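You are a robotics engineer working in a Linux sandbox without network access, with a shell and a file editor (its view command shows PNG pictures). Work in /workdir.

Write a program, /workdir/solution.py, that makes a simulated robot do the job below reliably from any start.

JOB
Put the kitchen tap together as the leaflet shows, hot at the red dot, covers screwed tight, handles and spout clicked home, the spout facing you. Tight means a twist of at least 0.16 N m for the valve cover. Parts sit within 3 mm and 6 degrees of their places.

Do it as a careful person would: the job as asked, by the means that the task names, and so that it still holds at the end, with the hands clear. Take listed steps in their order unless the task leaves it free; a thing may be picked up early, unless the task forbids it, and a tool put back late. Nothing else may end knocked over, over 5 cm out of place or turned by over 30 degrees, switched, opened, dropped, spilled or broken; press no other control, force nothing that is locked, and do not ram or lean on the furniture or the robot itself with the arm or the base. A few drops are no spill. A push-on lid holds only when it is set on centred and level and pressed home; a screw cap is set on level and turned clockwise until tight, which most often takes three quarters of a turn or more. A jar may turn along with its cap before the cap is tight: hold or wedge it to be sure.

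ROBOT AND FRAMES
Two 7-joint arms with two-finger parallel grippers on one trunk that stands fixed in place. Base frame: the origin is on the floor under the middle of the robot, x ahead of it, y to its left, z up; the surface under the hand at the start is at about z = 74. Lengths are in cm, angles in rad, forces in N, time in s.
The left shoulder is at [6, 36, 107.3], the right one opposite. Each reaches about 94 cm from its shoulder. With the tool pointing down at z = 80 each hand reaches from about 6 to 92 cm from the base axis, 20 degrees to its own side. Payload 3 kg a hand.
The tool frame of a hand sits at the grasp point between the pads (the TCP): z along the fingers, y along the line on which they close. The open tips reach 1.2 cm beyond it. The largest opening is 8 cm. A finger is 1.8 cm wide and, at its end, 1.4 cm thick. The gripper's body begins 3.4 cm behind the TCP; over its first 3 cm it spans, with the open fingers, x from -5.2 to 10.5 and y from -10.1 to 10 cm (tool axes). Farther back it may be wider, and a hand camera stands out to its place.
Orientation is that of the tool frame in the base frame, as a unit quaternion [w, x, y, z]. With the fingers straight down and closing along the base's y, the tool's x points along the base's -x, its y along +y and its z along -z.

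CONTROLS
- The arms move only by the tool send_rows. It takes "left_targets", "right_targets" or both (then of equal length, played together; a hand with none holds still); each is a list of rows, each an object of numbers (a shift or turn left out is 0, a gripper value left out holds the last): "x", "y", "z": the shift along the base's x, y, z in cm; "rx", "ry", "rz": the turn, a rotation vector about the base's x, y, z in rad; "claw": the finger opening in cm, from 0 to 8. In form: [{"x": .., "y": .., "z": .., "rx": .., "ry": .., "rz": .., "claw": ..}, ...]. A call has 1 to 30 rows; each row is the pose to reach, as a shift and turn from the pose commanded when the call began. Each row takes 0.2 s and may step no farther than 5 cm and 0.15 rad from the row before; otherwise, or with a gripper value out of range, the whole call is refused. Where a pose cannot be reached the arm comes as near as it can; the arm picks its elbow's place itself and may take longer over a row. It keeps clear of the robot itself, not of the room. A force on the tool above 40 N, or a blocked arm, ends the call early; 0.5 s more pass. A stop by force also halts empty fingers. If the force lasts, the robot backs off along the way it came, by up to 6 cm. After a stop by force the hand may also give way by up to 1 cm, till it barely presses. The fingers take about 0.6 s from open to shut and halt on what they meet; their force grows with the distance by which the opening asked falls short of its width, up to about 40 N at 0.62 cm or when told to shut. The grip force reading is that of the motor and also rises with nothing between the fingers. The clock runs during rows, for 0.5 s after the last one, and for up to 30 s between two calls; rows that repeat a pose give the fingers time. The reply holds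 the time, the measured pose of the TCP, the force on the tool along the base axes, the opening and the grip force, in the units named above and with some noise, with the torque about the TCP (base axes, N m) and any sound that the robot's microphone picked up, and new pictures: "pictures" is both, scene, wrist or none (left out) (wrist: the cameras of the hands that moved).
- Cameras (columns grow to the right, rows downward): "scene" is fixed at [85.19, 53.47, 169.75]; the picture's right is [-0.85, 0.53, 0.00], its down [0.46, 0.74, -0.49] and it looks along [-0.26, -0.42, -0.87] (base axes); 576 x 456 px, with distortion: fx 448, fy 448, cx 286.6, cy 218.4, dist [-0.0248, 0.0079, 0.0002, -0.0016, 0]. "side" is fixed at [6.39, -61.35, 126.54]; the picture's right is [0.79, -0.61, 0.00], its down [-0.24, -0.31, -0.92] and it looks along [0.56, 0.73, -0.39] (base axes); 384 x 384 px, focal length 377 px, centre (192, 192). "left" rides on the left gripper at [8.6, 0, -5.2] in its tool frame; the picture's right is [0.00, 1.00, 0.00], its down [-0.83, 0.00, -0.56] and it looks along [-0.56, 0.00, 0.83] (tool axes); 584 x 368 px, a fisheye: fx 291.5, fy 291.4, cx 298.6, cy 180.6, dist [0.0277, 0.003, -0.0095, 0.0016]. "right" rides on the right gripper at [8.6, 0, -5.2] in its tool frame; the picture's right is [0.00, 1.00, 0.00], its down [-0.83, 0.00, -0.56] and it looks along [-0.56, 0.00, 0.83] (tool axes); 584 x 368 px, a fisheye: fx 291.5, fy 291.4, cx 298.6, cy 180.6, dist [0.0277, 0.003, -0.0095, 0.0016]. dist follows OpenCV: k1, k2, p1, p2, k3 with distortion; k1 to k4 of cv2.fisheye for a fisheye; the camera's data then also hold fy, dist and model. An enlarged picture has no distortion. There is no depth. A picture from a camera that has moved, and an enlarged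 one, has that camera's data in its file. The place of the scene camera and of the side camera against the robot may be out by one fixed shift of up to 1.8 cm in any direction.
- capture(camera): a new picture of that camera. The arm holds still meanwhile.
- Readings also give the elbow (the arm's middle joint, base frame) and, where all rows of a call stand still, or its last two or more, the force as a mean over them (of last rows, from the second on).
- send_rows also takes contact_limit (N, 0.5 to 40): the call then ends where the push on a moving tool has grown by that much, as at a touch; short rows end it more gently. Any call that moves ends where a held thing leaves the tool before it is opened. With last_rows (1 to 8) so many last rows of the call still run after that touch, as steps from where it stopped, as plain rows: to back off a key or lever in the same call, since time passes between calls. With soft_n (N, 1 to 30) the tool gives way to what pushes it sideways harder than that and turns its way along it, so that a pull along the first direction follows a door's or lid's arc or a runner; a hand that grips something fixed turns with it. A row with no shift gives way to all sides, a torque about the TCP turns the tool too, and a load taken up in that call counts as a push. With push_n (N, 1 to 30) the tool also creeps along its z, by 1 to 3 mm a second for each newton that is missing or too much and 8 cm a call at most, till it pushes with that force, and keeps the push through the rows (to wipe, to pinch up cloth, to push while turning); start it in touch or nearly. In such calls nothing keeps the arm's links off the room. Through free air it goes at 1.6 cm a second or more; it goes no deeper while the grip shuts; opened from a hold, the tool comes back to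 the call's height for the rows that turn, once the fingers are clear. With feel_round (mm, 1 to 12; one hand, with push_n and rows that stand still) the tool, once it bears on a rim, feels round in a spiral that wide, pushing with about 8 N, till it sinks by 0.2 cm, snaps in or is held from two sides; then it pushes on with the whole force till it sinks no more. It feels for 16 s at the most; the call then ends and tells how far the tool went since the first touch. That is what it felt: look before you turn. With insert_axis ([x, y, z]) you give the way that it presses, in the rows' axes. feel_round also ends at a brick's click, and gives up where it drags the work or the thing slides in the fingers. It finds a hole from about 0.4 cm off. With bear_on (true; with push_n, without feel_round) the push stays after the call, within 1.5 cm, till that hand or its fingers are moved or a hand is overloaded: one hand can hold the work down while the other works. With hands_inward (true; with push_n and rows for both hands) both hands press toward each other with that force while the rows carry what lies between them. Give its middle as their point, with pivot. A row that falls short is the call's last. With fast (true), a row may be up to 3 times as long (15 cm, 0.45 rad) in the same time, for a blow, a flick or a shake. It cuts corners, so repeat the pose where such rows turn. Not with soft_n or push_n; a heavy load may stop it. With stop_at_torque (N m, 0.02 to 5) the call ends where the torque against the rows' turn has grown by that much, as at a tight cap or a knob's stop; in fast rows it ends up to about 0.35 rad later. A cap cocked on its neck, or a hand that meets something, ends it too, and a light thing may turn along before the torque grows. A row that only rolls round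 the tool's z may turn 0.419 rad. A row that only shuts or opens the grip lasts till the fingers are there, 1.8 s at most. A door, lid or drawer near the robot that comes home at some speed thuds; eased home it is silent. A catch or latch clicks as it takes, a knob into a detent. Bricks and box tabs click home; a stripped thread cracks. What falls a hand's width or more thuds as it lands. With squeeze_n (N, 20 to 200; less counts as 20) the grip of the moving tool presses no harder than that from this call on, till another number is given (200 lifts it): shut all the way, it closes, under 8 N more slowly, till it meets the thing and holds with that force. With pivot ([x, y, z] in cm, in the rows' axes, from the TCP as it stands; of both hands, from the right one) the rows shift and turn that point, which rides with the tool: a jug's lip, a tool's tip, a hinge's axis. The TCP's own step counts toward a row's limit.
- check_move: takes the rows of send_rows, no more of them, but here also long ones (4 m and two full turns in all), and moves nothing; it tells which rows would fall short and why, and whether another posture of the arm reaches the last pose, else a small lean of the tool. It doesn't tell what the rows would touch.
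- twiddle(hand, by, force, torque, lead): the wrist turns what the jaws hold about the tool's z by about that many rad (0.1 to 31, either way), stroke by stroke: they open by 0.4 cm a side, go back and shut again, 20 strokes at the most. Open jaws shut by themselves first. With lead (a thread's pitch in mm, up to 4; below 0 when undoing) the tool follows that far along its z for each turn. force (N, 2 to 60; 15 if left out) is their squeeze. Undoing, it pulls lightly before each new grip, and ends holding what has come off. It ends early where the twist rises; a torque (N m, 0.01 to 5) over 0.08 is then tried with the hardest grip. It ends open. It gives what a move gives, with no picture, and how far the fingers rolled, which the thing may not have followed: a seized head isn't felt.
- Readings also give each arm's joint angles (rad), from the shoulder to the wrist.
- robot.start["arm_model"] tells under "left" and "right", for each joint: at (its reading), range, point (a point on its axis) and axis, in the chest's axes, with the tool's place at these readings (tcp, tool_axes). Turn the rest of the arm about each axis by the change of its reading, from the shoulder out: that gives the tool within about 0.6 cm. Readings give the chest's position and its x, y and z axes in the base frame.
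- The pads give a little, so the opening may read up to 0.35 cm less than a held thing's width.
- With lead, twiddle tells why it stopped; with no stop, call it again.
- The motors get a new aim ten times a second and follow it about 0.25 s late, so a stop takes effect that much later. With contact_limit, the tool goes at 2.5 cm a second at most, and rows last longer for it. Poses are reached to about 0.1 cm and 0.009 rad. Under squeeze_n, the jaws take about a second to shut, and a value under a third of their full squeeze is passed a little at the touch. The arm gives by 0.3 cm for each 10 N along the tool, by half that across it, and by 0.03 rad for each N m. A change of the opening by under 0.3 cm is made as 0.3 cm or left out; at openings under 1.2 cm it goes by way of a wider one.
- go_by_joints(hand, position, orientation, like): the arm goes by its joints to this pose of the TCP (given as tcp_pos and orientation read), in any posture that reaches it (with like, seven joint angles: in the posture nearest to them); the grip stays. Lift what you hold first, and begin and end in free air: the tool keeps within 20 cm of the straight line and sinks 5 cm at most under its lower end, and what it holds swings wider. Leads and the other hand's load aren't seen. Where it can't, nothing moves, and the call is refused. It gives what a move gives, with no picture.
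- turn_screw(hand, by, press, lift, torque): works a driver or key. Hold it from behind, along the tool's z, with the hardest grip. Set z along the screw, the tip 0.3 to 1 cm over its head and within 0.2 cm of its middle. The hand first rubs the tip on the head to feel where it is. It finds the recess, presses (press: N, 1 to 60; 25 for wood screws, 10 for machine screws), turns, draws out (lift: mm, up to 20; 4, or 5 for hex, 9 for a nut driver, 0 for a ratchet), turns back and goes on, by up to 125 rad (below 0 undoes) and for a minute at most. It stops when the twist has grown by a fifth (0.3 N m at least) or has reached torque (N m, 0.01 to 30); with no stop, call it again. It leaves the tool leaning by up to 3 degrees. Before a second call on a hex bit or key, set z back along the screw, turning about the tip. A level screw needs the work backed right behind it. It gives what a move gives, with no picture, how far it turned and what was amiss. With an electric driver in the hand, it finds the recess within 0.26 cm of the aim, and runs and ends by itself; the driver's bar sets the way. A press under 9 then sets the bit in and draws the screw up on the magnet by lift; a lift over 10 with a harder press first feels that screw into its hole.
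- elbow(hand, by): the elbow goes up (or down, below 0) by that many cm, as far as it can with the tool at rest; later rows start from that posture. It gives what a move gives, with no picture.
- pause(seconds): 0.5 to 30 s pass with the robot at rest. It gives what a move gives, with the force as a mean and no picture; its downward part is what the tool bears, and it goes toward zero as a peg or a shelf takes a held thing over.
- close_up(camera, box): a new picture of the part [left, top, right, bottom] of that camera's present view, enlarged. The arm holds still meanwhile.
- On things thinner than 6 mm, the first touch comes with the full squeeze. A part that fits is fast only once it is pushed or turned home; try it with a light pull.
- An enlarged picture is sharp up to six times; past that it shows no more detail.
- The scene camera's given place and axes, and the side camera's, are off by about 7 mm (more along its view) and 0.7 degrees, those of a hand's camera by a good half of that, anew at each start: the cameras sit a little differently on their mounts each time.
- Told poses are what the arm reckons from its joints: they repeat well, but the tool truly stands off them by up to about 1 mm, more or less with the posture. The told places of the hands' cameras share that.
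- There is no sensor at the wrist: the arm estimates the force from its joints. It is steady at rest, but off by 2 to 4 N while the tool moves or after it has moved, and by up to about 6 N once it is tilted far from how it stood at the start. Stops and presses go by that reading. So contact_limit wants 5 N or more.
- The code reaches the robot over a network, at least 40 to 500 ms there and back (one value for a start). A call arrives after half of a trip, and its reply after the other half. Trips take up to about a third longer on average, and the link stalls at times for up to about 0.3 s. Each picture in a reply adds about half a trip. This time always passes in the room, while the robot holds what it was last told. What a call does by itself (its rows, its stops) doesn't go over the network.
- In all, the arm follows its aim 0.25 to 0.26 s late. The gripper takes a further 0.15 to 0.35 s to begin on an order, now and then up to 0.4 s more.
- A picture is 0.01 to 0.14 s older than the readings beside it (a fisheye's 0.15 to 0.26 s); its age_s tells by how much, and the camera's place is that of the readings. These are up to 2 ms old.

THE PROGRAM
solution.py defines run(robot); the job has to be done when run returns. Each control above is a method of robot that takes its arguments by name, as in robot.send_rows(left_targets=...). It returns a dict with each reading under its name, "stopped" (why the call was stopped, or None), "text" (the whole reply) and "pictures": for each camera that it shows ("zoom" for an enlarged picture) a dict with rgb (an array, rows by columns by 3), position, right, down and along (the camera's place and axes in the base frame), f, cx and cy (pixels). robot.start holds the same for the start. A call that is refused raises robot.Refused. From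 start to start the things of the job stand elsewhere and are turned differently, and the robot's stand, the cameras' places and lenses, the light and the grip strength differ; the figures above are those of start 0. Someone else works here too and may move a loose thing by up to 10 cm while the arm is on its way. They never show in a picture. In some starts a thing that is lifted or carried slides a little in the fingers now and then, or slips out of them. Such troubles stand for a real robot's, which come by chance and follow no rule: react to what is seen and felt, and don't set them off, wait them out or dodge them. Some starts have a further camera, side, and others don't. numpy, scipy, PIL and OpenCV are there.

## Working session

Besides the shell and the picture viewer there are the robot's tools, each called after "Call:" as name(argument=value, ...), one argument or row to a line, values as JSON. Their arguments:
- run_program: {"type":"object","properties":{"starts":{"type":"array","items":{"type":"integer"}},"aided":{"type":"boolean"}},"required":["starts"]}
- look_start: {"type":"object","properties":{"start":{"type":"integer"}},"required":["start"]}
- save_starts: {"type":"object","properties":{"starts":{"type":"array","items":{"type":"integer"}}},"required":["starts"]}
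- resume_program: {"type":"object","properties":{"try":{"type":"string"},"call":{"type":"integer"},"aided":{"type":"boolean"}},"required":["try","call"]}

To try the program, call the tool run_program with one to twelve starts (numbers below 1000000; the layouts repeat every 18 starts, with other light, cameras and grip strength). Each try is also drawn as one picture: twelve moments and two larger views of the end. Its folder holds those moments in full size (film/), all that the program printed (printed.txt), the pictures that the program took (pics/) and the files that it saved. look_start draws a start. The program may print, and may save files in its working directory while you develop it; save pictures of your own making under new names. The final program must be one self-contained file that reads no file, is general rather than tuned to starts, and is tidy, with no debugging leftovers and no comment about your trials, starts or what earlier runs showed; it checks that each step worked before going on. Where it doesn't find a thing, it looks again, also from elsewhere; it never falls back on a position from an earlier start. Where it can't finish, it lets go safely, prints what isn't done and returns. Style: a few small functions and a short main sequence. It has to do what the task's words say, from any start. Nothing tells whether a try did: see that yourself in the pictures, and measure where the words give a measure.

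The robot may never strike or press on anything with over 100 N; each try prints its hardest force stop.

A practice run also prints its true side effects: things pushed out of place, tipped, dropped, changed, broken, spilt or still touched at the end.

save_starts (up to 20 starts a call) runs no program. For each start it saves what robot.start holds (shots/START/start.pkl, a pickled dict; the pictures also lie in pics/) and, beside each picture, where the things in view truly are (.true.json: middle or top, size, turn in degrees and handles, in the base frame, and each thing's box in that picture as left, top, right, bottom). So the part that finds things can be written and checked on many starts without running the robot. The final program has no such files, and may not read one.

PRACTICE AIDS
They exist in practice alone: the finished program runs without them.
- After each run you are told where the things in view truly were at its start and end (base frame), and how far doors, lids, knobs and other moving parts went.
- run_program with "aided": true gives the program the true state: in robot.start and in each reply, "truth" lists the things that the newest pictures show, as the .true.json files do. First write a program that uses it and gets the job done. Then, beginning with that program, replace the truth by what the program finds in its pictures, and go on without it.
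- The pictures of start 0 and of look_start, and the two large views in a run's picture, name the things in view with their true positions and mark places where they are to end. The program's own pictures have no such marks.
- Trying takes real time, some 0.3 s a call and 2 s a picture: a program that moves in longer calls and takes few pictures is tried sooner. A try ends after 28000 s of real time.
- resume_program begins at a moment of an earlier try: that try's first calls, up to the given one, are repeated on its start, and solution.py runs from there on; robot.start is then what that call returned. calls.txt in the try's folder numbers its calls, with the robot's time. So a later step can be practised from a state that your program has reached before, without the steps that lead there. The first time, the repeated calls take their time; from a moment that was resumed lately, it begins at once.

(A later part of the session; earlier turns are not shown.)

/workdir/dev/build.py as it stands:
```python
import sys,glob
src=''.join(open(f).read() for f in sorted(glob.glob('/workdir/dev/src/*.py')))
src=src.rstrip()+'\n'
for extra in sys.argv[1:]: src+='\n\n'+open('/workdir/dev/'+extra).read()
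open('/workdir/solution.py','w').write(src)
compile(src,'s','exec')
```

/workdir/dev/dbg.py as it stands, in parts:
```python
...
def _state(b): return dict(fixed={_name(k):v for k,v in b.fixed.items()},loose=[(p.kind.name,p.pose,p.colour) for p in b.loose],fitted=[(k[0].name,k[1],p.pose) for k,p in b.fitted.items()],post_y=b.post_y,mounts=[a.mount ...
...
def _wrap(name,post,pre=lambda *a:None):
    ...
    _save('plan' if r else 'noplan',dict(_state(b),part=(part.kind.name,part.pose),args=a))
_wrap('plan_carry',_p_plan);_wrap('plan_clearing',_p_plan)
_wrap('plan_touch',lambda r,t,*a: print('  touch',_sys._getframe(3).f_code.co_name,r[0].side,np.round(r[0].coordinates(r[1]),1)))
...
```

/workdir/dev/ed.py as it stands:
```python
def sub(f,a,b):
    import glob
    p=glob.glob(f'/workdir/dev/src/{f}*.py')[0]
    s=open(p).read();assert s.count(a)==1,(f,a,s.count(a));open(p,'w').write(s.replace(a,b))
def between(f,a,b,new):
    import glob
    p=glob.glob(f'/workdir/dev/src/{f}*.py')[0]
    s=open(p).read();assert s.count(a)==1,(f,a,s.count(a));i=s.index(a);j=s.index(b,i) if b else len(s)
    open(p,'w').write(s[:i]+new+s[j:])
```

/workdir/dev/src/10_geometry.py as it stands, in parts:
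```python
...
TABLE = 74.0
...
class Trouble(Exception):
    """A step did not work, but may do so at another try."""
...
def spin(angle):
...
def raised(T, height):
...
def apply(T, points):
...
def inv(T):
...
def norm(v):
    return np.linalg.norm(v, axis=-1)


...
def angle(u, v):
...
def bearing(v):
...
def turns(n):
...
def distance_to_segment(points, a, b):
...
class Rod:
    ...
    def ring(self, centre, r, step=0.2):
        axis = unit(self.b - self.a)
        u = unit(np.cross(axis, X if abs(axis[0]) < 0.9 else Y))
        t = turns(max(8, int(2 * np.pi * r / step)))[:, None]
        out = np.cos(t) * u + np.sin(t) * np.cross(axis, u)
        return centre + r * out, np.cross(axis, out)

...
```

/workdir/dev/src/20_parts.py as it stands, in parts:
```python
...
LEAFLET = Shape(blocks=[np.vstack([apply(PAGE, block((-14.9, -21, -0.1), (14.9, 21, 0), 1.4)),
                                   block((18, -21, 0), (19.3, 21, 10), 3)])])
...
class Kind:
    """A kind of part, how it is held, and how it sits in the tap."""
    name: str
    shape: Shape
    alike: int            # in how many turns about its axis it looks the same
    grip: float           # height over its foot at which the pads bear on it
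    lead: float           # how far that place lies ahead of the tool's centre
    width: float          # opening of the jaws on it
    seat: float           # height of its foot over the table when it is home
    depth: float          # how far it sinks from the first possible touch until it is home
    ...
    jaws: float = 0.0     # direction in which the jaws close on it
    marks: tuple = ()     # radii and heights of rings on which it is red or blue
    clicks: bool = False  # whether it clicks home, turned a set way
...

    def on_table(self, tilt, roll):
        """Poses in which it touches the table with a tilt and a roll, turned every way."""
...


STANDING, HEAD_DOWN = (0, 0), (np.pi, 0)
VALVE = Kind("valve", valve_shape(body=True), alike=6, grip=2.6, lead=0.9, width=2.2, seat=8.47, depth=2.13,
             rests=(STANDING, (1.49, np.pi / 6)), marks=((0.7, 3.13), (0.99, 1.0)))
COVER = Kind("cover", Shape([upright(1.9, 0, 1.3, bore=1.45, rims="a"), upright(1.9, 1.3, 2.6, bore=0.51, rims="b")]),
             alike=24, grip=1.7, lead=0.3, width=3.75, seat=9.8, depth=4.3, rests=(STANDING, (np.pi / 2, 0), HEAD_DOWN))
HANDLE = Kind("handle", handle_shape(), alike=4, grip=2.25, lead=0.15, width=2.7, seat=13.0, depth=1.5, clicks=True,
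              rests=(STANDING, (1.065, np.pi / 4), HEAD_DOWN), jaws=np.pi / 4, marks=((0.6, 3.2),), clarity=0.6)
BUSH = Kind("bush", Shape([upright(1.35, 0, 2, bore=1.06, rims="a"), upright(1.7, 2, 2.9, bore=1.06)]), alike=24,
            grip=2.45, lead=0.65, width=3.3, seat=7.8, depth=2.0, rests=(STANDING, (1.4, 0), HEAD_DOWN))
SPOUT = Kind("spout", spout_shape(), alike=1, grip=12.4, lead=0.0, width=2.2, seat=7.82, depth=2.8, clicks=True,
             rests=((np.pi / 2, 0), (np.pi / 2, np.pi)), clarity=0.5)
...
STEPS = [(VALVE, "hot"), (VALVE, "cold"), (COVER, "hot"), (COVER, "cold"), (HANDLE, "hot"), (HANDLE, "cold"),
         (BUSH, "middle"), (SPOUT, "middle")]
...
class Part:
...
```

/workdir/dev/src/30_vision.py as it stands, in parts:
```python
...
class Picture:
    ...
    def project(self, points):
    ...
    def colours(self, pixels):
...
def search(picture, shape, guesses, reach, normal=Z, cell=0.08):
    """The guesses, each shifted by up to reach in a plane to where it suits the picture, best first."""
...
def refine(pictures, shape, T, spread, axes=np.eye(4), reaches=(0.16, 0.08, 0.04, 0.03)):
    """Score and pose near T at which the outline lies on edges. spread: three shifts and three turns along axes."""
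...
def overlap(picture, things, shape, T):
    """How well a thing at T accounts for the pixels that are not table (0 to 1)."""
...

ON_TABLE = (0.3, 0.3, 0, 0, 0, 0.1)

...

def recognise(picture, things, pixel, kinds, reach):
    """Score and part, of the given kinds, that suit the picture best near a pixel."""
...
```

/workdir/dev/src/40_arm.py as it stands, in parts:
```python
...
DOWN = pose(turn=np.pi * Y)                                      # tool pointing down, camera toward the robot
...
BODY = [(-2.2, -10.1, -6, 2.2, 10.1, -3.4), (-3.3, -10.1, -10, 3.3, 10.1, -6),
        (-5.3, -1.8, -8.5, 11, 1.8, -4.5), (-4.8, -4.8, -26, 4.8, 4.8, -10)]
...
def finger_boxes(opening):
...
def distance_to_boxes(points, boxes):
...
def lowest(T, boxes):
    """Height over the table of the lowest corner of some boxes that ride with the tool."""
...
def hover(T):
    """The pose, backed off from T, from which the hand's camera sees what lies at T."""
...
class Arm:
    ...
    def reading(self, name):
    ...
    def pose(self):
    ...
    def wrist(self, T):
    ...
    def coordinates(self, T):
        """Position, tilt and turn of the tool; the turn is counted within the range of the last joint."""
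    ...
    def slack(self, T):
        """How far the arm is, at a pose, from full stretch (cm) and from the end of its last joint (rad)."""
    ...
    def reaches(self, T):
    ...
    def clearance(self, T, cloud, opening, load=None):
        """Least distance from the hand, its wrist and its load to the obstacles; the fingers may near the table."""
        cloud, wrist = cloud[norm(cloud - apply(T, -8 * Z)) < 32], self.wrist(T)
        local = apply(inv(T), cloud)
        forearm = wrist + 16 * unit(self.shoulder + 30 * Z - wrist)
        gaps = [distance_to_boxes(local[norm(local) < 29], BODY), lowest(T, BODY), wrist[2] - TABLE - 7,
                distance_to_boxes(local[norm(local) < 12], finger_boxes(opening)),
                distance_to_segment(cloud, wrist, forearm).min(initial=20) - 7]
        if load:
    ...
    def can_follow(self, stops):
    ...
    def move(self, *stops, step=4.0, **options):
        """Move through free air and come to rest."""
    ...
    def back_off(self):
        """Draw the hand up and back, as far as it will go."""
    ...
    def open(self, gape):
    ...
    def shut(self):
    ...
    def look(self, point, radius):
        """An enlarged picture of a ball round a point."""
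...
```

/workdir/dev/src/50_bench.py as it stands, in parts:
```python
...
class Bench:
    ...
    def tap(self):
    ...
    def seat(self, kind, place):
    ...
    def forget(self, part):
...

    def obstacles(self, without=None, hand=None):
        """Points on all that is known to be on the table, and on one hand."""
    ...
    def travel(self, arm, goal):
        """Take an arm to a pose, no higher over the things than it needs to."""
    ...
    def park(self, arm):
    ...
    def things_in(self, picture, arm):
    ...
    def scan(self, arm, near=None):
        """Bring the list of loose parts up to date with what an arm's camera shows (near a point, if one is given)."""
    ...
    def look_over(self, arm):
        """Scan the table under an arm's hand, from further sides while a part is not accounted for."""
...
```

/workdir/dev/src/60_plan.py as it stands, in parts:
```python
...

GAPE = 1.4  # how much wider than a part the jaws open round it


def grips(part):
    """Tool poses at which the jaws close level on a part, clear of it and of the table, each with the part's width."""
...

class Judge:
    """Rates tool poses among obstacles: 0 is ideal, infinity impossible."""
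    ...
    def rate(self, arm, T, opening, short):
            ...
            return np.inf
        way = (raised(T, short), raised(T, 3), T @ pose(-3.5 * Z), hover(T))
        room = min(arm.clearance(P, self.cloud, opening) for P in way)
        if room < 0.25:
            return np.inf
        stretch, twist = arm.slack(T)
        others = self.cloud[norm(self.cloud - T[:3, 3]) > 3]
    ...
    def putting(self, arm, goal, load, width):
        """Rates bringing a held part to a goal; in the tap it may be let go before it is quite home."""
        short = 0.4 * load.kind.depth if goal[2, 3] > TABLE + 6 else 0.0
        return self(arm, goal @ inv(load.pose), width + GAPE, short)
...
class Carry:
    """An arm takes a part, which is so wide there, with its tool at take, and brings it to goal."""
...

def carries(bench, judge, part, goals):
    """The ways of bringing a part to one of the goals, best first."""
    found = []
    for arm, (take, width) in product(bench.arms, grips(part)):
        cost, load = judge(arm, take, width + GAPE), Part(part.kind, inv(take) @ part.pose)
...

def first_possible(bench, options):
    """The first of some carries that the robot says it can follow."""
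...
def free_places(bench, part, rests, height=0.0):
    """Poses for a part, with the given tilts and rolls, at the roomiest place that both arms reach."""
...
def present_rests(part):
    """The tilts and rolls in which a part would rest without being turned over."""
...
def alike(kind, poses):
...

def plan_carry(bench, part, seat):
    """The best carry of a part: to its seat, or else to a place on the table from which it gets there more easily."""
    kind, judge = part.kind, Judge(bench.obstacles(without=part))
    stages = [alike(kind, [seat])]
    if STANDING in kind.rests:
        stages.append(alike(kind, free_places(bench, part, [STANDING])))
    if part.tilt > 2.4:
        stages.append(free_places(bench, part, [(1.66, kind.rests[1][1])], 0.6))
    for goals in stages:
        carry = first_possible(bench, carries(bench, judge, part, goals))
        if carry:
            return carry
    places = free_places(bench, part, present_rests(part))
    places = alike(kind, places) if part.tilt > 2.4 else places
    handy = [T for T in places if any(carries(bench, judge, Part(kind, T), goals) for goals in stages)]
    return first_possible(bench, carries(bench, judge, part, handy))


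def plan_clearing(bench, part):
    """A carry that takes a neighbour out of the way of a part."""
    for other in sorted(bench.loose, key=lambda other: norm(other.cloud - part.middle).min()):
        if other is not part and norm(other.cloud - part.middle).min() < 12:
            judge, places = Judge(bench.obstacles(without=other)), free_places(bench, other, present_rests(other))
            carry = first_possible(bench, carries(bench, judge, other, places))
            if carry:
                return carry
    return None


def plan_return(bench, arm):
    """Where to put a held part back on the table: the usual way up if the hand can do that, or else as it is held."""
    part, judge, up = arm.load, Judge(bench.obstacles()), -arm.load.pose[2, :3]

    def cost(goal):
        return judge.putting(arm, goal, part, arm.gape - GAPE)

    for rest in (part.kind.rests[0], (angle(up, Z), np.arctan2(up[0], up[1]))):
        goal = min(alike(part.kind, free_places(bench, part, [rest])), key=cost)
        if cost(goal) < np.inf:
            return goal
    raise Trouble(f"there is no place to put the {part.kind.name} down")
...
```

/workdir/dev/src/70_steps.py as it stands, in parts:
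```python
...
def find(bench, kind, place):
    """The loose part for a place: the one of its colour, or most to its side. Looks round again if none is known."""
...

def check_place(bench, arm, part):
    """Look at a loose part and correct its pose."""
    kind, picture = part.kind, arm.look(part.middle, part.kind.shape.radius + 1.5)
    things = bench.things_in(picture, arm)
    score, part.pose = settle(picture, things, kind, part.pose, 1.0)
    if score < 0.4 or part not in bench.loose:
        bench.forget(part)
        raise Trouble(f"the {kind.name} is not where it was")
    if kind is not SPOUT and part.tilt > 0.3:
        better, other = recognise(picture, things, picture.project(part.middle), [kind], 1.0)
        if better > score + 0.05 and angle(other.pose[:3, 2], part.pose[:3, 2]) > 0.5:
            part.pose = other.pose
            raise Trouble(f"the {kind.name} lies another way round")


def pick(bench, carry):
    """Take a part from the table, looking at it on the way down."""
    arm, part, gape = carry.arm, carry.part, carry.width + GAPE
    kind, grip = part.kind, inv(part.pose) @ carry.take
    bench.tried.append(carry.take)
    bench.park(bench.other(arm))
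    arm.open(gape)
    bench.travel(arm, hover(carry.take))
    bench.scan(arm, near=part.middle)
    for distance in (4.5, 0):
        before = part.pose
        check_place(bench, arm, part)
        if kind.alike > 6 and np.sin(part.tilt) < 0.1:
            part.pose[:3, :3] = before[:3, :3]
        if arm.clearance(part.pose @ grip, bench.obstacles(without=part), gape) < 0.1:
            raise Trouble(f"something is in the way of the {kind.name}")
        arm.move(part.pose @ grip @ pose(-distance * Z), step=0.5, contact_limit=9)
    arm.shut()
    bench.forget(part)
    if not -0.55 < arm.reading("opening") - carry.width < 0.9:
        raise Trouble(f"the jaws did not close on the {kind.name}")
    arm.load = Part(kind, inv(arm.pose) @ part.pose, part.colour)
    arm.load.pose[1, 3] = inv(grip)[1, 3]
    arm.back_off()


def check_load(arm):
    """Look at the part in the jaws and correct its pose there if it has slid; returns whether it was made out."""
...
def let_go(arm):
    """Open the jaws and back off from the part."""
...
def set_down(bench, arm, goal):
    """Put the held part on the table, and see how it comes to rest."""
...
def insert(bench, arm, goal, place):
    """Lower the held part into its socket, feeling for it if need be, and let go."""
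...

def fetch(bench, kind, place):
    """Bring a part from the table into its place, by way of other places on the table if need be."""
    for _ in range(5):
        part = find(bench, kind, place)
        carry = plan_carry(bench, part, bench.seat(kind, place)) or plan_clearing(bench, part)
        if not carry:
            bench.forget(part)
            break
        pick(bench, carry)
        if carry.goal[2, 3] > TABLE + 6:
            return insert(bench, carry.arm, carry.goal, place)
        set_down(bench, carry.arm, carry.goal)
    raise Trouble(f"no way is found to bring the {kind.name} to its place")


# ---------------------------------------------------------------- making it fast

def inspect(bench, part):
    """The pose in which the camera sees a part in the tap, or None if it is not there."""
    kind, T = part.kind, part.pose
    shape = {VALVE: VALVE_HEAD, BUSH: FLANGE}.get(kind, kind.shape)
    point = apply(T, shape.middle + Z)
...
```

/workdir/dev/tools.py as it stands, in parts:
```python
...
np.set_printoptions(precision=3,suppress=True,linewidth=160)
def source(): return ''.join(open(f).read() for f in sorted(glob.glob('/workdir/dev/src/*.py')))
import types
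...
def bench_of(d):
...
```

View /workdir/dev/a.png

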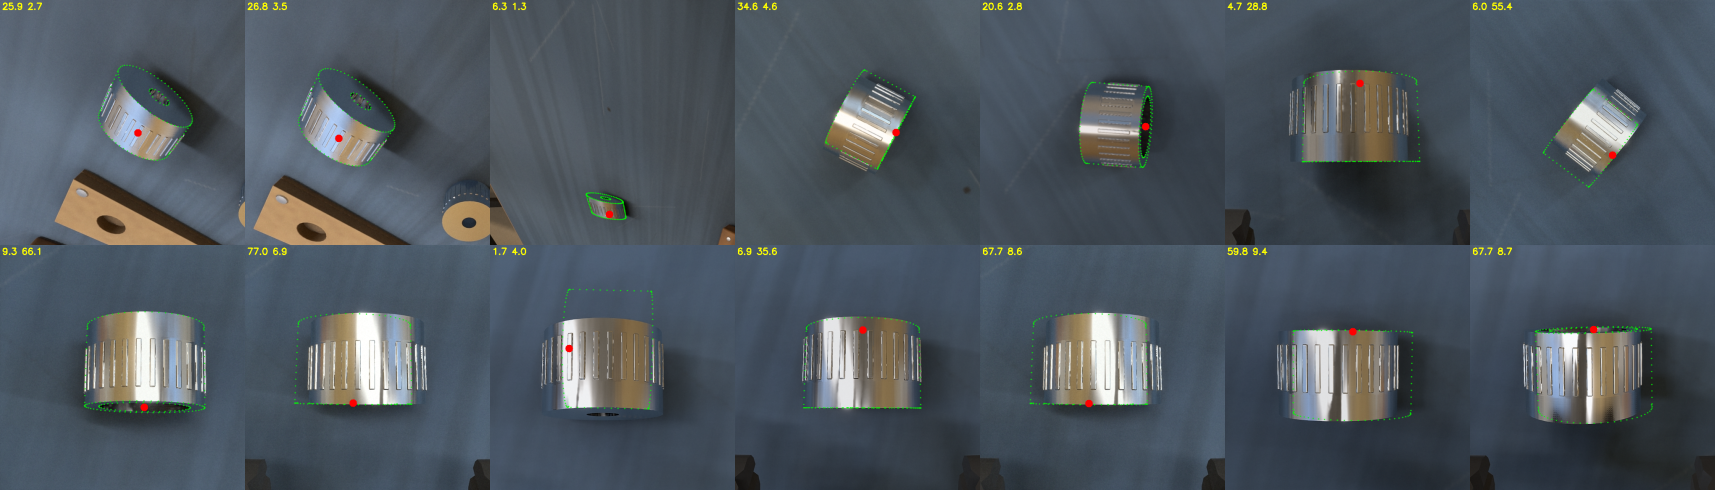

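```bash
cd /workdir/dev; python3 - <<'E'
from ed import *
between('30','ON_TABLE = (0.3','def recognise(','''def by_knurl(picture, T):
    """The pose of a cover seen from the side, its foot being the end that the knurl lies nearer to."""
    facing = bearing(apply(inv(T), picture.eye))
    arcs = [[apply(spin(facing + a), [1.9, 0, z]) for a in np.linspace(-0.7, 0.7, 60)] for z in (0.6, 2.0)]
    foot, top = np.median(norm(np.diff(picture.colours(picture.project(apply(T, arcs))), n=2, axis=1)), axis=1)
    return T @ pose(2 * COVER.shape.middle, np.pi * X) if top > 2.5 * foot else T


ON_TABLE = (0.3, 0.3, 0, 0, 0, 0.1)


def settle(picture, things, kind, T, reach):
    """Score (about 1 if it is there) and pose of a part that rests on the table within reach of T."""
    middle, cell = pose(apply(T, kind.shape.middle)), max(0.08, 0.02 * kind.shape.radius)
    guesses = [middle @ spin(a) @ inv(middle) @ T for a in np.linspace(-0.16, 0.16, 9)]
    T = search(picture, kind.shape, guesses, reach, cell=cell)[0]
    score, T = refine([picture], kind.shape, T, ON_TABLE, reaches=(2 * cell, cell, 0.04, 0.03))
    if kind is COVER and abs(T[2, 2]) < 0.5:
        T = by_knurl(picture, T)
    return score * overlap(picture, things, kind.shape, T) / kind.clarity, T


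''')
between('70','def check_place(','def check_load(','''def check_place(bench, arm, part):
    """Look at a loose part and correct its pose."""
    kind, before = part.kind, part.pose
    picture = arm.look(part.middle, kind.shape.radius + 1.5)
    score, part.pose = settle(picture, bench.things_in(picture, arm), kind, before, 1.0)
    if score < 0.35 or part not in bench.loose:
        bench.forget(part)
        raise Trouble(f"the {kind.name} is not where it was")
    if angle(part.pose[:3, 2], before[:3, 2]) > 1:
        raise Trouble(f"the {kind.name} lies the other way round")
    if kind.alike > 6 and np.sin(part.tilt) < 0.1:
        part.pose[:3, :3] = before[:3, :3]


def close_on(bench, arm, part, take, width):
    """Shut the jaws on a part on the table, looking at it on the way down."""
    grip = inv(part.pose) @ take
    bench.tried.append(take)
    bench.park(bench.other(arm))
    arm.open(width + GAPE)
    bench.travel(arm, hover(take))
    bench.scan(arm, near=part.middle)
    for distance in (4.5, 0):
        check_place(bench, arm, part)
        if arm.clearance(part.pose @ grip, bench.obstacles(without=part), arm.gape) < 0.1:
            raise Trouble(f"something is in the way of the {part.kind.name}")
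        arm.move(part.pose @ grip @ pose(-distance * Z), step=0.5, contact_limit=9)
    arm.shut()
    bench.forget(part)


def pick(bench, carry):
    """Take a part up from the table."""
    arm, part, centred = carry.arm, carry.part, inv(carry.take) @ carry.part.pose
    close_on(bench, arm, part, carry.take, carry.width)
    if not -0.55 < arm.reading("opening") - carry.width < 0.9:
        raise Trouble(f"the jaws did not close on the {part.kind.name}")
    arm.load = Part(part.kind, inv(arm.pose) @ part.pose, part.colour)
    arm.load.pose[1, 3] = centred[1, 3]
    arm.back_off()


def nudge(bench, arm, part, take, width):
    """Squeeze a part that lies awkwardly, which turns it along the jaws, and slide it out into the open."""
    close_on(bench, arm, part, take, width)
    cloud, start = bench.obstacles(), arm.pose

    def room(T):
        way = [start + share * (T - start) for share in (0.25, 0.5, 0.75, 1)]
        gaps = [arm.clearance(P, cloud, width + GAPE) for P in way]
        return (arm.reaches(T) and min(gaps) > 0.2) * norm(cloud - T[:3, 3]).min()

    goal = max([start] + [pose(apply(spin(a), 4 * X)) @ start for a in turns(12)], key=room)
    arm.move(goal, step=0.5, contact_limit=9)
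    let_go(arm)
    bench.look_over(arm)


''')
between('70','def fetch(','# ---------------------------------------------------------------- making it fast','''def fetch(bench, kind, place):
    """Bring a part from the table into its place, by way of other places on the table if need be."""
    for _ in range(6):
        part = find(bench, kind, place)
        carry = plan_carry(bench, part, bench.seat(kind, place))
        squeeze = None if carry else plan_nudge(bench, part)
        if squeeze:
            nudge(bench, *squeeze)
            continue
        carry = carry or plan_clearing(bench, part)
        if not carry:
            bench.forget(part)
            break
        pick(bench, carry)
        if carry.goal[2, 3] > TABLE + 6:
            return insert(bench, carry.arm, carry.goal, place)
        set_down(bench, carry.arm, carry.goal)
    raise Trouble(f"no way is found to bring the {kind.name} to its place")


''')
between('60','def grips(part):','class Judge:','''def spans(part, spare):
    """Where the jaws may close level on a part: frames with y along their line, each with a lead and the width there.

    The spare ones serve only to move it about on the table.
    """
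    kind, lying = part.kind, np.sin(part.tilt) > 0.35
    level = bearing(np.cross(Z, part.pose[:3, 2]) @ part.pose[:3, :3])
    for a in level + turns(2) if lying else kind.jaws + turns({VALVE: 12, SPOUT: 2}.get(kind, kind.alike)):
        corners = 0.4 if kind is VALVE and abs(np.sin(3 * a)) > 0.7 else 0
        for height, lead, width in [(kind.grip, kind.lead, kind.width + corners), *kind.spares * spare]:
            yield part.pose @ pose(height * Z, (a - np.pi / 2) * Z), lead, width
    if spare and lying and kind in (VALVE, COVER, BUSH):
        for a in bearing(part.pose[:3, 2]) + np.pi / 2 + turns(2):
            yield pose(part.middle, a * Z), 0.2, 2 * kind.shape.middle[2]


def grips(part, spare=False):
    """Tool poses that hold a part and are otherwise clear of it and of the table, each with the part's width."""
    for (across, lead, width), pitch in product(spans(part, spare), PITCHES):
        T = across @ pitch @ DOWN @ pose(-lead * Z)
        if angle(T[:3, 2], -Z) < 0.9:
            T = raised(T, max(0, 0.1 - lowest(T, finger_boxes(width + GAPE))))
            cloud = apply(inv(T), part.cloud)
            if distance_to_boxes(cloud, BODY) > 0.3 and distance_to_boxes(cloud, finger_boxes(width + 0.6)) > 0:
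                yield T, width


def straddles(part):
    """Tool poses with a finger on the table on each side of a part, however it lies, each with its width there."""
    for yaw, shift, pitch in product(turns(24), (0, 0.7, -0.7, 1.4, -1.4), np.linspace(-0.8, 0.8, 9)):
        T = pose(part.middle, yaw * Z) @ pose(shift * X, pitch * Y) @ DOWN
        T = raised(T, 0.2 - lowest(T, finger_boxes(8)))
        cloud = apply(inv(T), part.cloud)
        between = cloud[np.abs(cloud[:, 0]) < 1.2, 1]
        if len(between) > 8 and np.ptp(between) + GAPE < 8 and distance_to_boxes(cloud, BODY) > 0.3:
            yield T @ pose((between.min() + between.max()) / 2 * Y), np.ptp(between)


''')
sub('60','''GAPE = 1.4  # how much wider than a part the jaws open round it
''','''GAPE = 1.4  # how much wider than a part the jaws open round it
PITCHES = [pose(turn=a * Y) for a in turns(72)]
''')
between('60','def carries(','def first_possible(','''def carries(bench, judge, part, goals, spare=False):
    """The ways of bringing a part to one of the goals, best first."""
    found = []
    for arm, (take, width) in product(bench.arms, grips(part, spare)):
        cost, load = judge(arm, take, width + GAPE), Part(part.kind, inv(take) @ part.pose)
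        if cost < np.inf:
            cost += min(abs(width - part.kind.width), 1) + bench.tries_at(take)
            costs = [cost + judge.putting(arm, goal, load, width) for goal in goals]
            found += [Carry(costs[i], arm, part, take, width, goals[i]) for i in np.argsort(costs)[:2] if costs[i] < np.inf]
    return sorted(found, key=lambda carry: carry.cost)


''')
between('60','def plan_carry(','def plan_return(','''def plan_carry(bench, part, seat):
    """The best carry of a part: to its seat, or else to a place on the table from which it gets there more easily."""
    kind, judge = part.kind, Judge(bench.obstacles(without=part))
    stages = [(alike(kind, [seat]), False)]
    if STANDING in kind.rests:
        stages.append((alike(kind, free_places(bench, part, [STANDING])), True))
    if part.tilt > 2.4:
        stages.append((free_places(bench, part, [(1.66, kind.rests[1][1])], 0.6), False))
    for stage in stages:
        carry = first_possible(bench, carries(bench, judge, part, *stage))
        if carry:
            return carry
    places = free_places(bench, part, present_rests(part))
    handy = [T for T in places if any(carries(bench, judge, Part(kind, T), *stage) for stage in stages[::-1])]
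    return first_possible(bench, carries(bench, judge, part, alike(kind, handy) if part.tilt > 2.4 else handy, True))


def plan_nudge(bench, part):
    """An arm, a part that cannot be picked as it lies, and a tool pose and width at which to squeeze it."""
    judge = Judge(bench.obstacles(without=part))
    options = [(judge(arm, T, width + GAPE) + 0.3 * width + norm(T[:2, 3] - part.middle[:2]) + 2 * bench.tries_at(T),
                arm, T, width) for arm, (T, width) in product(bench.arms, straddles(part))]
    for cost, arm, T, width in sorted(options, key=lambda option: option[0])[:30]:
        if cost < np.inf and bench.can_follow(arm, [hover(T), T]):
            return arm, part, T, width
    return None


def plan_clearing(bench, part):
    """A carry that takes a neighbour out of the way of a part."""
    for other in sorted(bench.loose, key=lambda other: norm(other.cloud - part.middle).min()):
        if other is not part and norm(other.cloud - part.middle).min() < 13:
            judge, places = Judge(bench.obstacles(without=other)), free_places(bench, other, present_rests(other))
            carry = first_possible(bench, carries(bench, judge, other, places, True))
            if carry:
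                return carry
    return None


''')
sub('50','''    def obstacles(self''','''    def tries_at(self, T):
        return sum(np.allclose(T, other, atol=0.2) for other in self.tried)

    def obstacles(self''')
sub('20','''    marks: tuple = ()     # radii''','''    spares: tuple = ()    # further heights, leads and widths at which it can be held
    marks: tuple = ()     # radii''')
sub('20','''rests=(STANDING, (1.49, np.pi / 6)), marks''','''rests=(STANDING, (1.49, np.pi / 6)), spares=((5.2, 0.5, 0.8),), marks''')
sub('20','''jaws=np.pi / 4, marks=((0.6, 3.2),), clarity=0.6)''','''jaws=np.pi / 4, spares=((0.65, 0.3, 2.2),),
              marks=((0.6, 3.2),), clarity=0.6)''')
E
cat > t11.py <<'E'
from tools import *
import time
for f in sys.argv[1:]:
  for f in sorted(glob.glob('/workdir/runs/'+f))[:1]:
    d=pickle.load(open(f,'rb'));b=bench_of(d)
    p=[q for q in b.loose if np.allclose(q.pose,d['part'][1])][0]
    t=time.time();r=plan_carry(b,p,d['args'][0]);c=lambda T:np.round(r.arm.coordinates(T)[[0,1,2,3,4,6]],1)
    print(f[-22:-9],p.kind.name,round(np.degrees(p.tilt)),r and (r.arm.side,round(r.width,1),c(r.take),c(r.goal@inv(r.part.pose)@r.take),round(np.degrees(angle(r.goal[:3,2],Z)))),round(time.time()-t))
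    if not r:
        n=plan_nudge(b,p);print('  nudge',n and (n[0].side,n[0].coordinates(n[2]).round(1),n[3]),round(time.time()-t))
        r=plan_clearing(b,p);print('  clear',r and (r.part.kind.name,r.width,c(r.take)))
E
python3 t11.py '019_start14/*noplan.pkl' '019_start17/*noplan.pkl' '018_start4/021_noplan.pkl' '018_start8/100_plan.pkl' '018_start8/072_plan.pkl' '018_start8/078_plan.pkl'
```

```text
start14/012_n valve 0 ('right', 0.8, array([71.1, -2.7, 79.7,  0. ,  0.1, -0. ]), array([42. , 15. , 79.7, -0.1, -0. ,  1.8]), 0) 9
start17/025_n valve 85 None 38
  nudge ('right', array([61.1, -1.1, 75.6,  0.1, -0.2,  0. ,  0.3]), np.float64(3.5611874420032557)) 48
  clear None
_start4/021_n valve 85 None 24
  nudge ('right', array([ 87.6, -12.4,  75.7,   0.2,  -0.3,   0. ,   3.7]), np.float64(3.5510849684606214)) 27
  clear ('valve', 0.8, array([84.5, -4.2, 79.7, -0. , -0.3,  3.1]))
18_start8/100 handle 61 ('right', 2.2, array([ 53.6, -11.6,  75.6,  -0.1,  -0.5,   3. ]), array([41.7, 12.9, 75.6, -0.5, -0.1,  1.8]), 61) 9
18_start8/072 cover 180 ('left', 3.8, array([82.7, 17. , 75.5, -0.1, -0.2, -0.5]), array([42. , 12.1, 75.5, -0.2, -0. , -1.3]), 180) 49
18_start8/078 cover 180 ('right', 3.8, array([42.1, 11.9, 75.6,  0.4, -0. ,  1.5]), array([41.8, 12.3, 76.7, -0.9, -0.5,  2.1]), 95) 46
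```

```bash
cd /workdir/dev; python3 - <<'E'
from ed import *
sub('60','''def carries(bench, judge, part, goals, spare=False):
    """The ways of bringing a part to one of the goals, best first."""
    found = []
    for arm, (take, width) in product(bench.arms, grips(part, spare)):''','''def carries(bench, judge, part, goals):
    """The ways of bringing a part to one of the goals, best first."""
    found = []
    for arm, (take, width) in product(bench.arms, grips(part, spare=not any(map(in_tap, goals)))):''')
sub('60','''    stages = [(alike(kind, [seat]), False)]
    if STANDING in kind.rests:
        stages.append((alike(kind, free_places(bench, part, [STANDING])), True))
    if part.tilt > 2.4:
        stages.append((free_places(bench, part, [(1.66, kind.rests[1][1])], 0.6), False))
    for stage in stages:
        carry = first_possible(bench, carries(bench, judge, part, *stage))
''','''    stages = [alike(kind, [seat])]
    if STANDING in kind.rests:
        stages.append(alike(kind, free_places(bench, part, [STANDING])))
    if part.tilt > 2.4:
        stages = [free_places(bench, part, [(1.66, kind.rests[1][1])], 0.6)]
    for goals in stages:
        carry = first_possible(bench, carries(bench, judge, part, goals))
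''')
sub('60','''Part(kind, T), *stage) for stage in stages[::-1])]''','''Part(kind, T), goals) for goals in stages)]''')
sub('60','''if part.tilt > 2.4 else handy, True))''','''if part.tilt > 2.4 else handy))''')
sub('60','''other, places, True))''','''other, places))''')
sub('60','''if goal[2, 3] > TABLE + 6 else 0.0''','''if in_tap(goal) else 0.0''')
sub('60','''class Judge:''','''def in_tap(goal):
    return goal[2, 3] > TABLE + 6


class Judge:''')
sub('70','if carry.goal[2, 3] > TABLE + 6:','if in_tap(carry.goal):')
sub('20','''depth=2.0, rests=(STANDING, (1.4, 0), HEAD_DOWN))''','''depth=2.0, rests=(STANDING, (1.4, 0), HEAD_DOWN),
            spares=((0.8, 0.3, 2.7),))''')
E
python3 -m cProfile -s tottime t11.py '018_start8/072_plan.pkl' | head -30 | cut -c1-130
```

```text
18_start8/072 cover 180 ('left', 3.8, array([82.7, 17. , 75.5, -0.1, -0.2, -0.5]), array([42. , 12.1, 75.5, -0.2, -0. , -1.3]), 18
         29936611 function calls (29876642 primitive calls) in 62.981 seconds

   Ordered by: internal time

   ncalls  tottime  percall  cumtime  percall filename:lineno(function)
   752370   13.145    0.000   13.145    0.000 {method 'reduce' of 'numpy.ufunc' objects}
    90504    7.818    0.000   13.765    0.000 40_arm.py:16(distance_to_boxes)
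    43740    5.510    0.000   43.972    0.001 40_arm.py:80(clearance)
   213368    3.726    0.000   12.473    0.000 numeric.py:1556(cross)
   481111    3.716    0.000   16.764    0.000 _linalg.py:2623(norm)
  1280213    3.088    0.000    4.847    0.000 numeric.py:1420(normalize_axis_tuple)
   640104    2.120    0.000    7.917    0.000 numeric.py:1482(moveaxis)
   259443    1.956    0.000    2.040    0.000 10_geometry.py:44(apply)
    44490    1.944    0.000    5.277    0.000 10_geometry.py:80(distance_to_segment)
   140404    1.155    0.000    1.155    0.000 {Rodrigues}
    44530    0.978    0.000    1.028    0.000 numeric.py:910(outer)
    67766    0.954    0.000    1.901    0.000 _linalg.py:557(inv)
    41729    0.837    0.000    1.138    0.000 _index_tricks_impl.py:344(__getitem__)
    85441    0.835    0.000   12.276    0.000 40_arm.py:61(wrist)
    41703    0.766    0.000    7.138    0.000 40_arm.py:65(coordinates)
4639748/4638435    0.665    0.000    0.666    0.000 {built-in method builtins.len}
   171444    0.650    0.000    2.280    0.000 10_geometry.py:60(unit)
   140404    0.633    0.000    2.484    0.000 10_geometry.py:30(pose)
  2560426    0.608    0.000    0.882    0.000 numeric.py:1469(<genexpr>)
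   481111    0.588    0.000   17.434    0.000 10_geometry.py:56(norm)
  2132374    0.518    0.000    0.518    0.000 {built-in method builtins.isinstance}
   439768    0.508    0.000    0.508    0.000 {built-in method numpy.array}
    92137    0.442    0.000    0.442    0.000 _methods.py:98(_clip)
  1920317    0.424    0.000    0.424    0.000 {built-in method numpy.lib.array_utils.normalize_axis_index}
```

```bash
cd /workdir/dev; python3 - <<'E'
from ed import *
import glob
sub('10','''    return np.linalg.norm(v, axis=-1)
''','''    return np.sqrt(np.einsum("...i,...i", v, v))


def cross(u, v):
    return u[[1, 2, 0]] * v[[2, 0, 1]] - u[[2, 0, 1]] * v[[1, 2, 0]]
''')
for f in glob.glob('src/*.py'):
    s=open(f).read();s=s.replace('np.cross(','cross(').replace('return centre + r * out, cross(axis, out)','return centre + r * out, np.cross(axis, out)');open(f,'w').write(s)
sub('60','''        way = (raised(T, short), raised(T, 3), T @ pose(-3.5 * Z), hover(T))
        room = min(arm.clearance(P, self.cloud, opening) for P in way)
        if room < 0.25:
            return np.inf
''','''        room = np.inf
        for P in (raised(T, short), raised(T, 3), T @ pose(-3.5 * Z), hover(T)):
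            room = min(room, arm.clearance(P, self.cloud, opening))
            if room < 0.25:
                return np.inf
''')
sub('40','''        cloud, wrist = cloud[norm(cloud - apply(T, -8 * Z)) < 32], self.wrist(T)
        local = apply(inv(T), cloud)
''','''        local, wrist = apply(inv(T), cloud), self.wrist(T)
        near_body = local[(local[:, 2] < -0.2) & (np.abs(local[:, 0]) < 14.2) & (np.abs(local[:, 1]) < 13.3)]
''')
sub('40','''distance_to_boxes(local[norm(local) < 29], BODY)''','''distance_to_boxes(near_body, BODY)''')
sub('40','''local[norm(local) < 12]''','''local[norm(local) < 10.5]''')
sub('40','''distance_to_segment(cloud, wrist, forearm).min(initial=20) - 7]''','''distance_to_segment(cloud[cloud[:, 2] > wrist[2] - 11], wrist, forearm).min(initial=20) - 7]''')
E
grep -n "cross" src/*.py | cut -c1-150 | head -20; python3 -m cProfile -s tottime t11.py '018_start8/072_plan.pkl' | head -16 | cut -c1-130; python3 t11.py '018_start8/072_plan.pkl' '019_start17/*noplan.pkl'
```

```text
src/10_geometry.py:60:def cross(u, v):
src/10_geometry.py:108:        u = unit(cross(axis, X if abs(axis[0]) < 0.9 else Y))
src/10_geometry.py:110:        out = np.cos(t) * u + np.sin(t) * cross(axis, u)
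src/10_geometry.py:111:        return centre + r * out, np.cross(axis, out)
src/10_geometry.py:181:            across = cross(axis, eye - rod.a)
src/10_geometry.py:182:            ratio = rod.r / max(norm(across), 1e-6)
src/10_geometry.py:184:                side, near = unit(across), cross(unit(across), axis)
src/40_arm.py:63:        return behind + 8.8 * unit(cross(z, cross(self.shoulder - behind + 30 * Z, z)))
src/40_arm.py:67:        tilt = unit(cross(-Z, T[:3, 2])) * angle(-Z, T[:3, 2])
src/60_plan.py:13:    level = bearing(cross(Z, part.pose[:3, 2]) @ part.pose[:3, :3])
src/60_plan.py:25:    for (across, lead, width), pitch in product(spans(part, spare), PITCHES):
src/60_plan.py:26:        T = across @ pitch @ DOWN @ pose(-lead * Z)
18_start8/072 cover 180 ('left', 3.8, array([82.7, 17. , 75.5, -0.1, -0.2, -0.5]), array([42. , 12.1, 75.5, -0.2, -0. , -1.3]), 18
         7655642 function calls (7639409 primitive calls) in 20.753 seconds

   Ordered by: internal time

   ncalls  tottime  percall  cumtime  percall filename:lineno(function)
    13185    1.750    0.000    8.884    0.001 40_arm.py:80(clearance)
   154593    1.598    0.000    1.647    0.000 10_geometry.py:44(apply)
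   210301    1.417    0.000    1.417    0.000 {built-in method numpy._core._multiarray_umath.c_einsum}
   151998    1.242    0.000    1.242    0.000 10_geometry.py:60(cross)
    29394    1.223    0.000    1.838    0.000 40_arm.py:16(distance_to_boxes)
   140404    1.034    0.000    1.034    0.000 {Rodrigues}
    13935    1.020    0.000    2.243    0.000 10_geometry.py:84(distance_to_segment)
   210301    0.900    0.000    2.641    0.000 10_geometry.py:56(norm)
    41729    0.800    0.000    1.114    0.000 _index_tricks_impl.py:344(__getitem__)
    41703    0.682    0.000    4.654    0.000 40_arm.py:65(coordinates)
18_start8/072 cover 180 ('left', 3.8, array([82.7, 17. , 75.5, -0.1, -0.2, -0.5]), array([42. , 12.1, 75.5, -0.2, -0. , -1.3]), 180) 12
start17/025_n valve 85 None 3
  nudge ('right', array([61.1, -1.1, 75.6,  0.1, -0.2,  0. ,  0.3]), np.float64(3.5611874420032557)) 5
  clear None
```

```bash
cd /workdir/dev; cat > t12.py <<'E'
from tools import *
from collections import Counter
rng=np.random.default_rng(int(sys.argv[1]));seen={}
for f in sorted(glob.glob('/workdir/runs/01[5-9]_start*/*_state.pkl'),reverse=True):
    d=pickle.load(open(f,'rb'))
    if len(d['loose'])==8 and all(abs(T[2,2])>.9 or k=='spout' for k,T,c in d['loose']): seen[int(f.split('start')[1].split('/')[0])%18]=d
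print(sorted(seen));C=Counter();bad=[]
def can(b,p,ways):
    j=Judge(b.obstacles(without=p));return any(j(a,T,w+GAPE)<np.inf for T,w in ways for a in b.arms)
for rep in range(int(sys.argv[2])):
  for n,d in seen.items():
    d.setdefault('fitted',[]);b=bench_of(d)
    for kind,place in STEPS:
        p=max([q for q in b.loose if q.kind is kind and q.colour in(place,'')],key=lambda q:q.middle[1]*b.post_y[place])
        b.forget(p);cloud=b.obstacles()
        for k in range(20):
            rest=kind.rests[rng.integers(len(kind.rests))] if rng.random()<.5 else kind.rests[1]
            T=spin(rng.uniform(0,7))@kind.on_table(*rest)[0];a=rng.uniform(0,7)
            T=pose(np.r_[p.middle[:2]+rng.uniform(1,11)*np.array([np.cos(a),np.sin(a)])-apply(T,kind.shape.middle)[:2],0])@T
            q=Part(kind,T);low=cloud[cloud[:,2]<q.cloud[:,2].max()+.3]
            if norm(q.cloud[:,None,:2]-low[:,:2]).min()>.55 and q.middle[0]<b.fixed[LEAFLET][0,3]: break
        b.loose.append(q)
        r='grip' if can(b,q,grips(q,True)) else 'nudge' if can(b,q,straddles(q)) else None
        if not r:
            keep=b.loose;b.loose=[q]
            r='clear' if can(b,q,grips(q,True)) or can(b,q,straddles(q)) else 'FAIL'
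            b.loose=keep
            if r=='FAIL': print(n,kind.name,round(np.degrees(q.tilt)),q.middle.round(1),'tap',b.tap[:2,3].round(),'leaf',b.fixed[LEAFLET][:2,3].round(),flush=True)
        C[r]+=1;b.forget(q);b.fitted[kind,place]=Part(kind,b.seat(kind,place))
print(C)
E
(timeout 550 python3 t12.py 1 3 > /tmp/c1.txt &  timeout 550 python3 t12.py 2 3 > /tmp/c2.txt; wait); cat /tmp/c1.txt /tmp/c2.txt
```

```text
[2, 3, 4, 5, 6, 8, 9, 10, 11, 12, 13, 14, 15, 16, 17]
[2, 3, 4, 5, 6, 8, 9, 10, 11, 12, 13, 14, 15, 16, 17]Traceback (most recent call last):
  File "/workdir/dev/t12.py", line 12, in <module>
    d.setdefault('fitted',[]);b=bench_of(d)
                                ~~~~~~~~^^^
  File "/workdir/dev/tools.py", line 37, in bench_of
    b.loose=[Part(KD[k],T,c) for k,T,c in d['loose']];b.fitted={(KD[k],pl):Part(KD[k],T) for k,pl,T in d['fitted']};b.post_y=d['post_y']
                                                                                                                             ~^^^^^^^^^^
KeyError: 'post_y'
Traceback (most recent call last):
  File "/workdir/dev/t12.py", line 12, in <module>
    d.setdefault('fitted',[]);b=bench_of(d)
                                ~~~~~~~~^^^
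  File "/workdir/dev/tools.py", line 37, in bench_of
    b.loose=[Part(KD[k],T,c) for k,T,c in d['loose']];b.fitted={(KD[k],pl):Part(KD[k],T) for k,pl,T in d['fitted']};b.post_y=d['post_y']
                                                                                                                             ~^^^^^^^^^^
KeyError: 'post_y'
```

```bash
cd /workdir/dev; sed -i "s/if len(d\['loose'\])==8 and/if 'post_y' in d and len(d['loose'])==8 and/" t12.py; (timeout 550 python3 t12.py 1 3 > /tmp/c1.txt &  timeout 550 python3 t12.py 2 3 > /tmp/c2.txt; wait); cat /tmp/c1.txt /tmp/c2.txt
```

```text
[4, 5, 6, 8, 9, 10, 11, 12, 13, 14, 15, 16, 17]
4 valve 85 [85.9  2.3 75.2] tap [75. -6.] leaf [95. -6.]
4 valve 0 [85.1  1.5 77. ] tap [75. -6.] leaf [95. -6.]
Counter({'grip': 297, 'nudge': 13, 'FAIL': 2})
[4, 5, 6, 8, 9, 10, 11, 12, 13, 14, 15, 16, 17]
4 valve 0 [83.9  2.6 77. ] tap [75. -6.] leaf [95. -6.]
4 valve 85 [ 89.9 -10.5  75.2] tap [75. -6.] leaf [95. -6.]
4 valve 85 [83.7  1.6 75.2] tap [75. -6.] leaf [95. -6.]
Counter({'grip': 295, 'nudge': 14, 'FAIL': 3})
```

```bash
cd /workdir/dev; python3 - <<'E'
from tools import *
d=pickle.load(open(sorted(glob.glob('/workdir/runs/018_start4/*_state.pkl'))[0],'rb'));b=bench_of(d);b.loose=[]
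for at in ([85.1,1.5,74],[83.9,2.6,74]):
  p=Part(VALVE,pose(at));j=Judge(b.obstacles());out=[]
  for arm in b.arms:
    for T,w in grips(p,True):
      s=min(arm.slack(P)[0] for P in (T,hover(T),raised(T,4.5)));c=[round(float(arm.clearance(P,j.cloud,w+GAPE)),1) for P in (T,raised(T,3),hover(T))]
      out.append((min(s-.6,min(c)-.25,3*(arm.slack(T)[1]-.15)),arm.side,w,arm.coordinates(T)[3:].round(1),[round(arm.slack(P)[0],1) for P in (T,hover(T),raised(T,4.5))],c))
  for o in sorted(out,key=lambda o:-o[0])[:6]: print(*o)
E
```

```text
0.44999999999999996 right 0.8 [ 0.3 -0.5  0.   3.7] [np.float64(1.1), np.float64(5.8), np.float64(1.9)] [0.7, 2.2, 4.5]
0.17873781704441571 left 0.8 [-0.  -0.4  0.  -3.1] [np.float64(0.8), np.float64(4.4), np.float64(1.4)] [0.6, 1.9, 5.4]
-0.25 left 2.6 [-0.5 -0.3  0.  -1. ] [np.float64(1.0), np.float64(5.4), np.float64(1.9)] [0.0, 0.0, 2.5]
-0.25 left 2.6 [-0.5 -0.3  0.  -1. ] [np.float64(0.4), np.float64(4.3), np.float64(1.2)] [0.0, 0.0, 2.8]
-0.25 left 0.8 [-0.8 -0.4  0.  -1. ] [np.float64(2.3), np.float64(7.6), np.float64(3.3)] [-0.0, 0.0, 4.1]
-0.25 left 0.8 [-0.7 -0.4  0.  -1. ] [np.float64(2.1), np.float64(7.0), np.float64(3.1)] [0.0, 0.0, 4.3]
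0.04999999999999999 right 0.8 [ 0.2 -0.4  0.   3.7] [np.float64(0.8), np.float64(4.7), np.float64(1.4)] [0.3, 1.0, 4.4]
-0.04999999999999999 left 0.8 [-0.  -0.3  0.  -3.1] [np.float64(1.3), np.float64(4.2), np.float64(1.8)] [0.2, 1.4, 5.4]
-0.15 right 0.8 [ 0.3 -0.5  0.   3.7] [np.float64(1.7), np.float64(6.4), np.float64(2.5)] [0.1, 0.7, 3.9]
-0.2032356971946484 left 0.8 [ 0.3 -0.5  0.  -2.6] [np.float64(0.4), np.float64(3.0), np.float64(1.0)] [0.1, 0.7, 3.9]
-0.25 left 2.6 [-0.5 -0.3  0.  -1. ] [np.float64(2.5), np.float64(6.8), np.float64(3.4)] [0.0, 0.0, 2.7]
-0.25 left 2.6 [-0.5 -0.3  0.  -1. ] [np.float64(1.9), np.float64(5.8), np.float64(2.7)] [0.0, 0.0, 2.8]
```

```bash
cd /workdir/dev; python3 - <<'E'
s=open('dbg.py').read()
s=s.replace("_wrap('plan_carry',_p_plan);","_wrap('plan_nudge',lambda r,t,*a: print('NUDGE',r and (r[0].side,r[0].coordinates(r[2]).round(1),round(r[3],1))));_wrap('plan_carry',_p_plan);")
open('dbg.py','w').write(s)
E
sed -i "s/^_SEED,_SWING,_WHICH=.*/_SEED,_SWING,_WHICH=0,1.5,('handle','bush','spout')/" m_fall.py; python3 build.py dbg.py m_fall.py; cat lg.py
```

```text
import sys,glob,re
for d in sorted(glob.glob(f'/workdir/runs/{sys.argv[1]}')):
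    print('==',d[14:]);last=None;n=0
    for l in open(d+'/log.txt'):
        if len(sys.argv)>2:
            if not re.search(sys.argv[2],l): continue
        elif re.match(r'   (fit|recognise|outline|load)|  (shift|loose)',l): continue
        l=re.sub(r'\s+',' ',l.replace('array(','').replace('])',']').replace('the commanded pose is now the measured one',''))
        if l!=last: print(l[:230])
        last=l;n+=1
        if n>110: print('...');break
```

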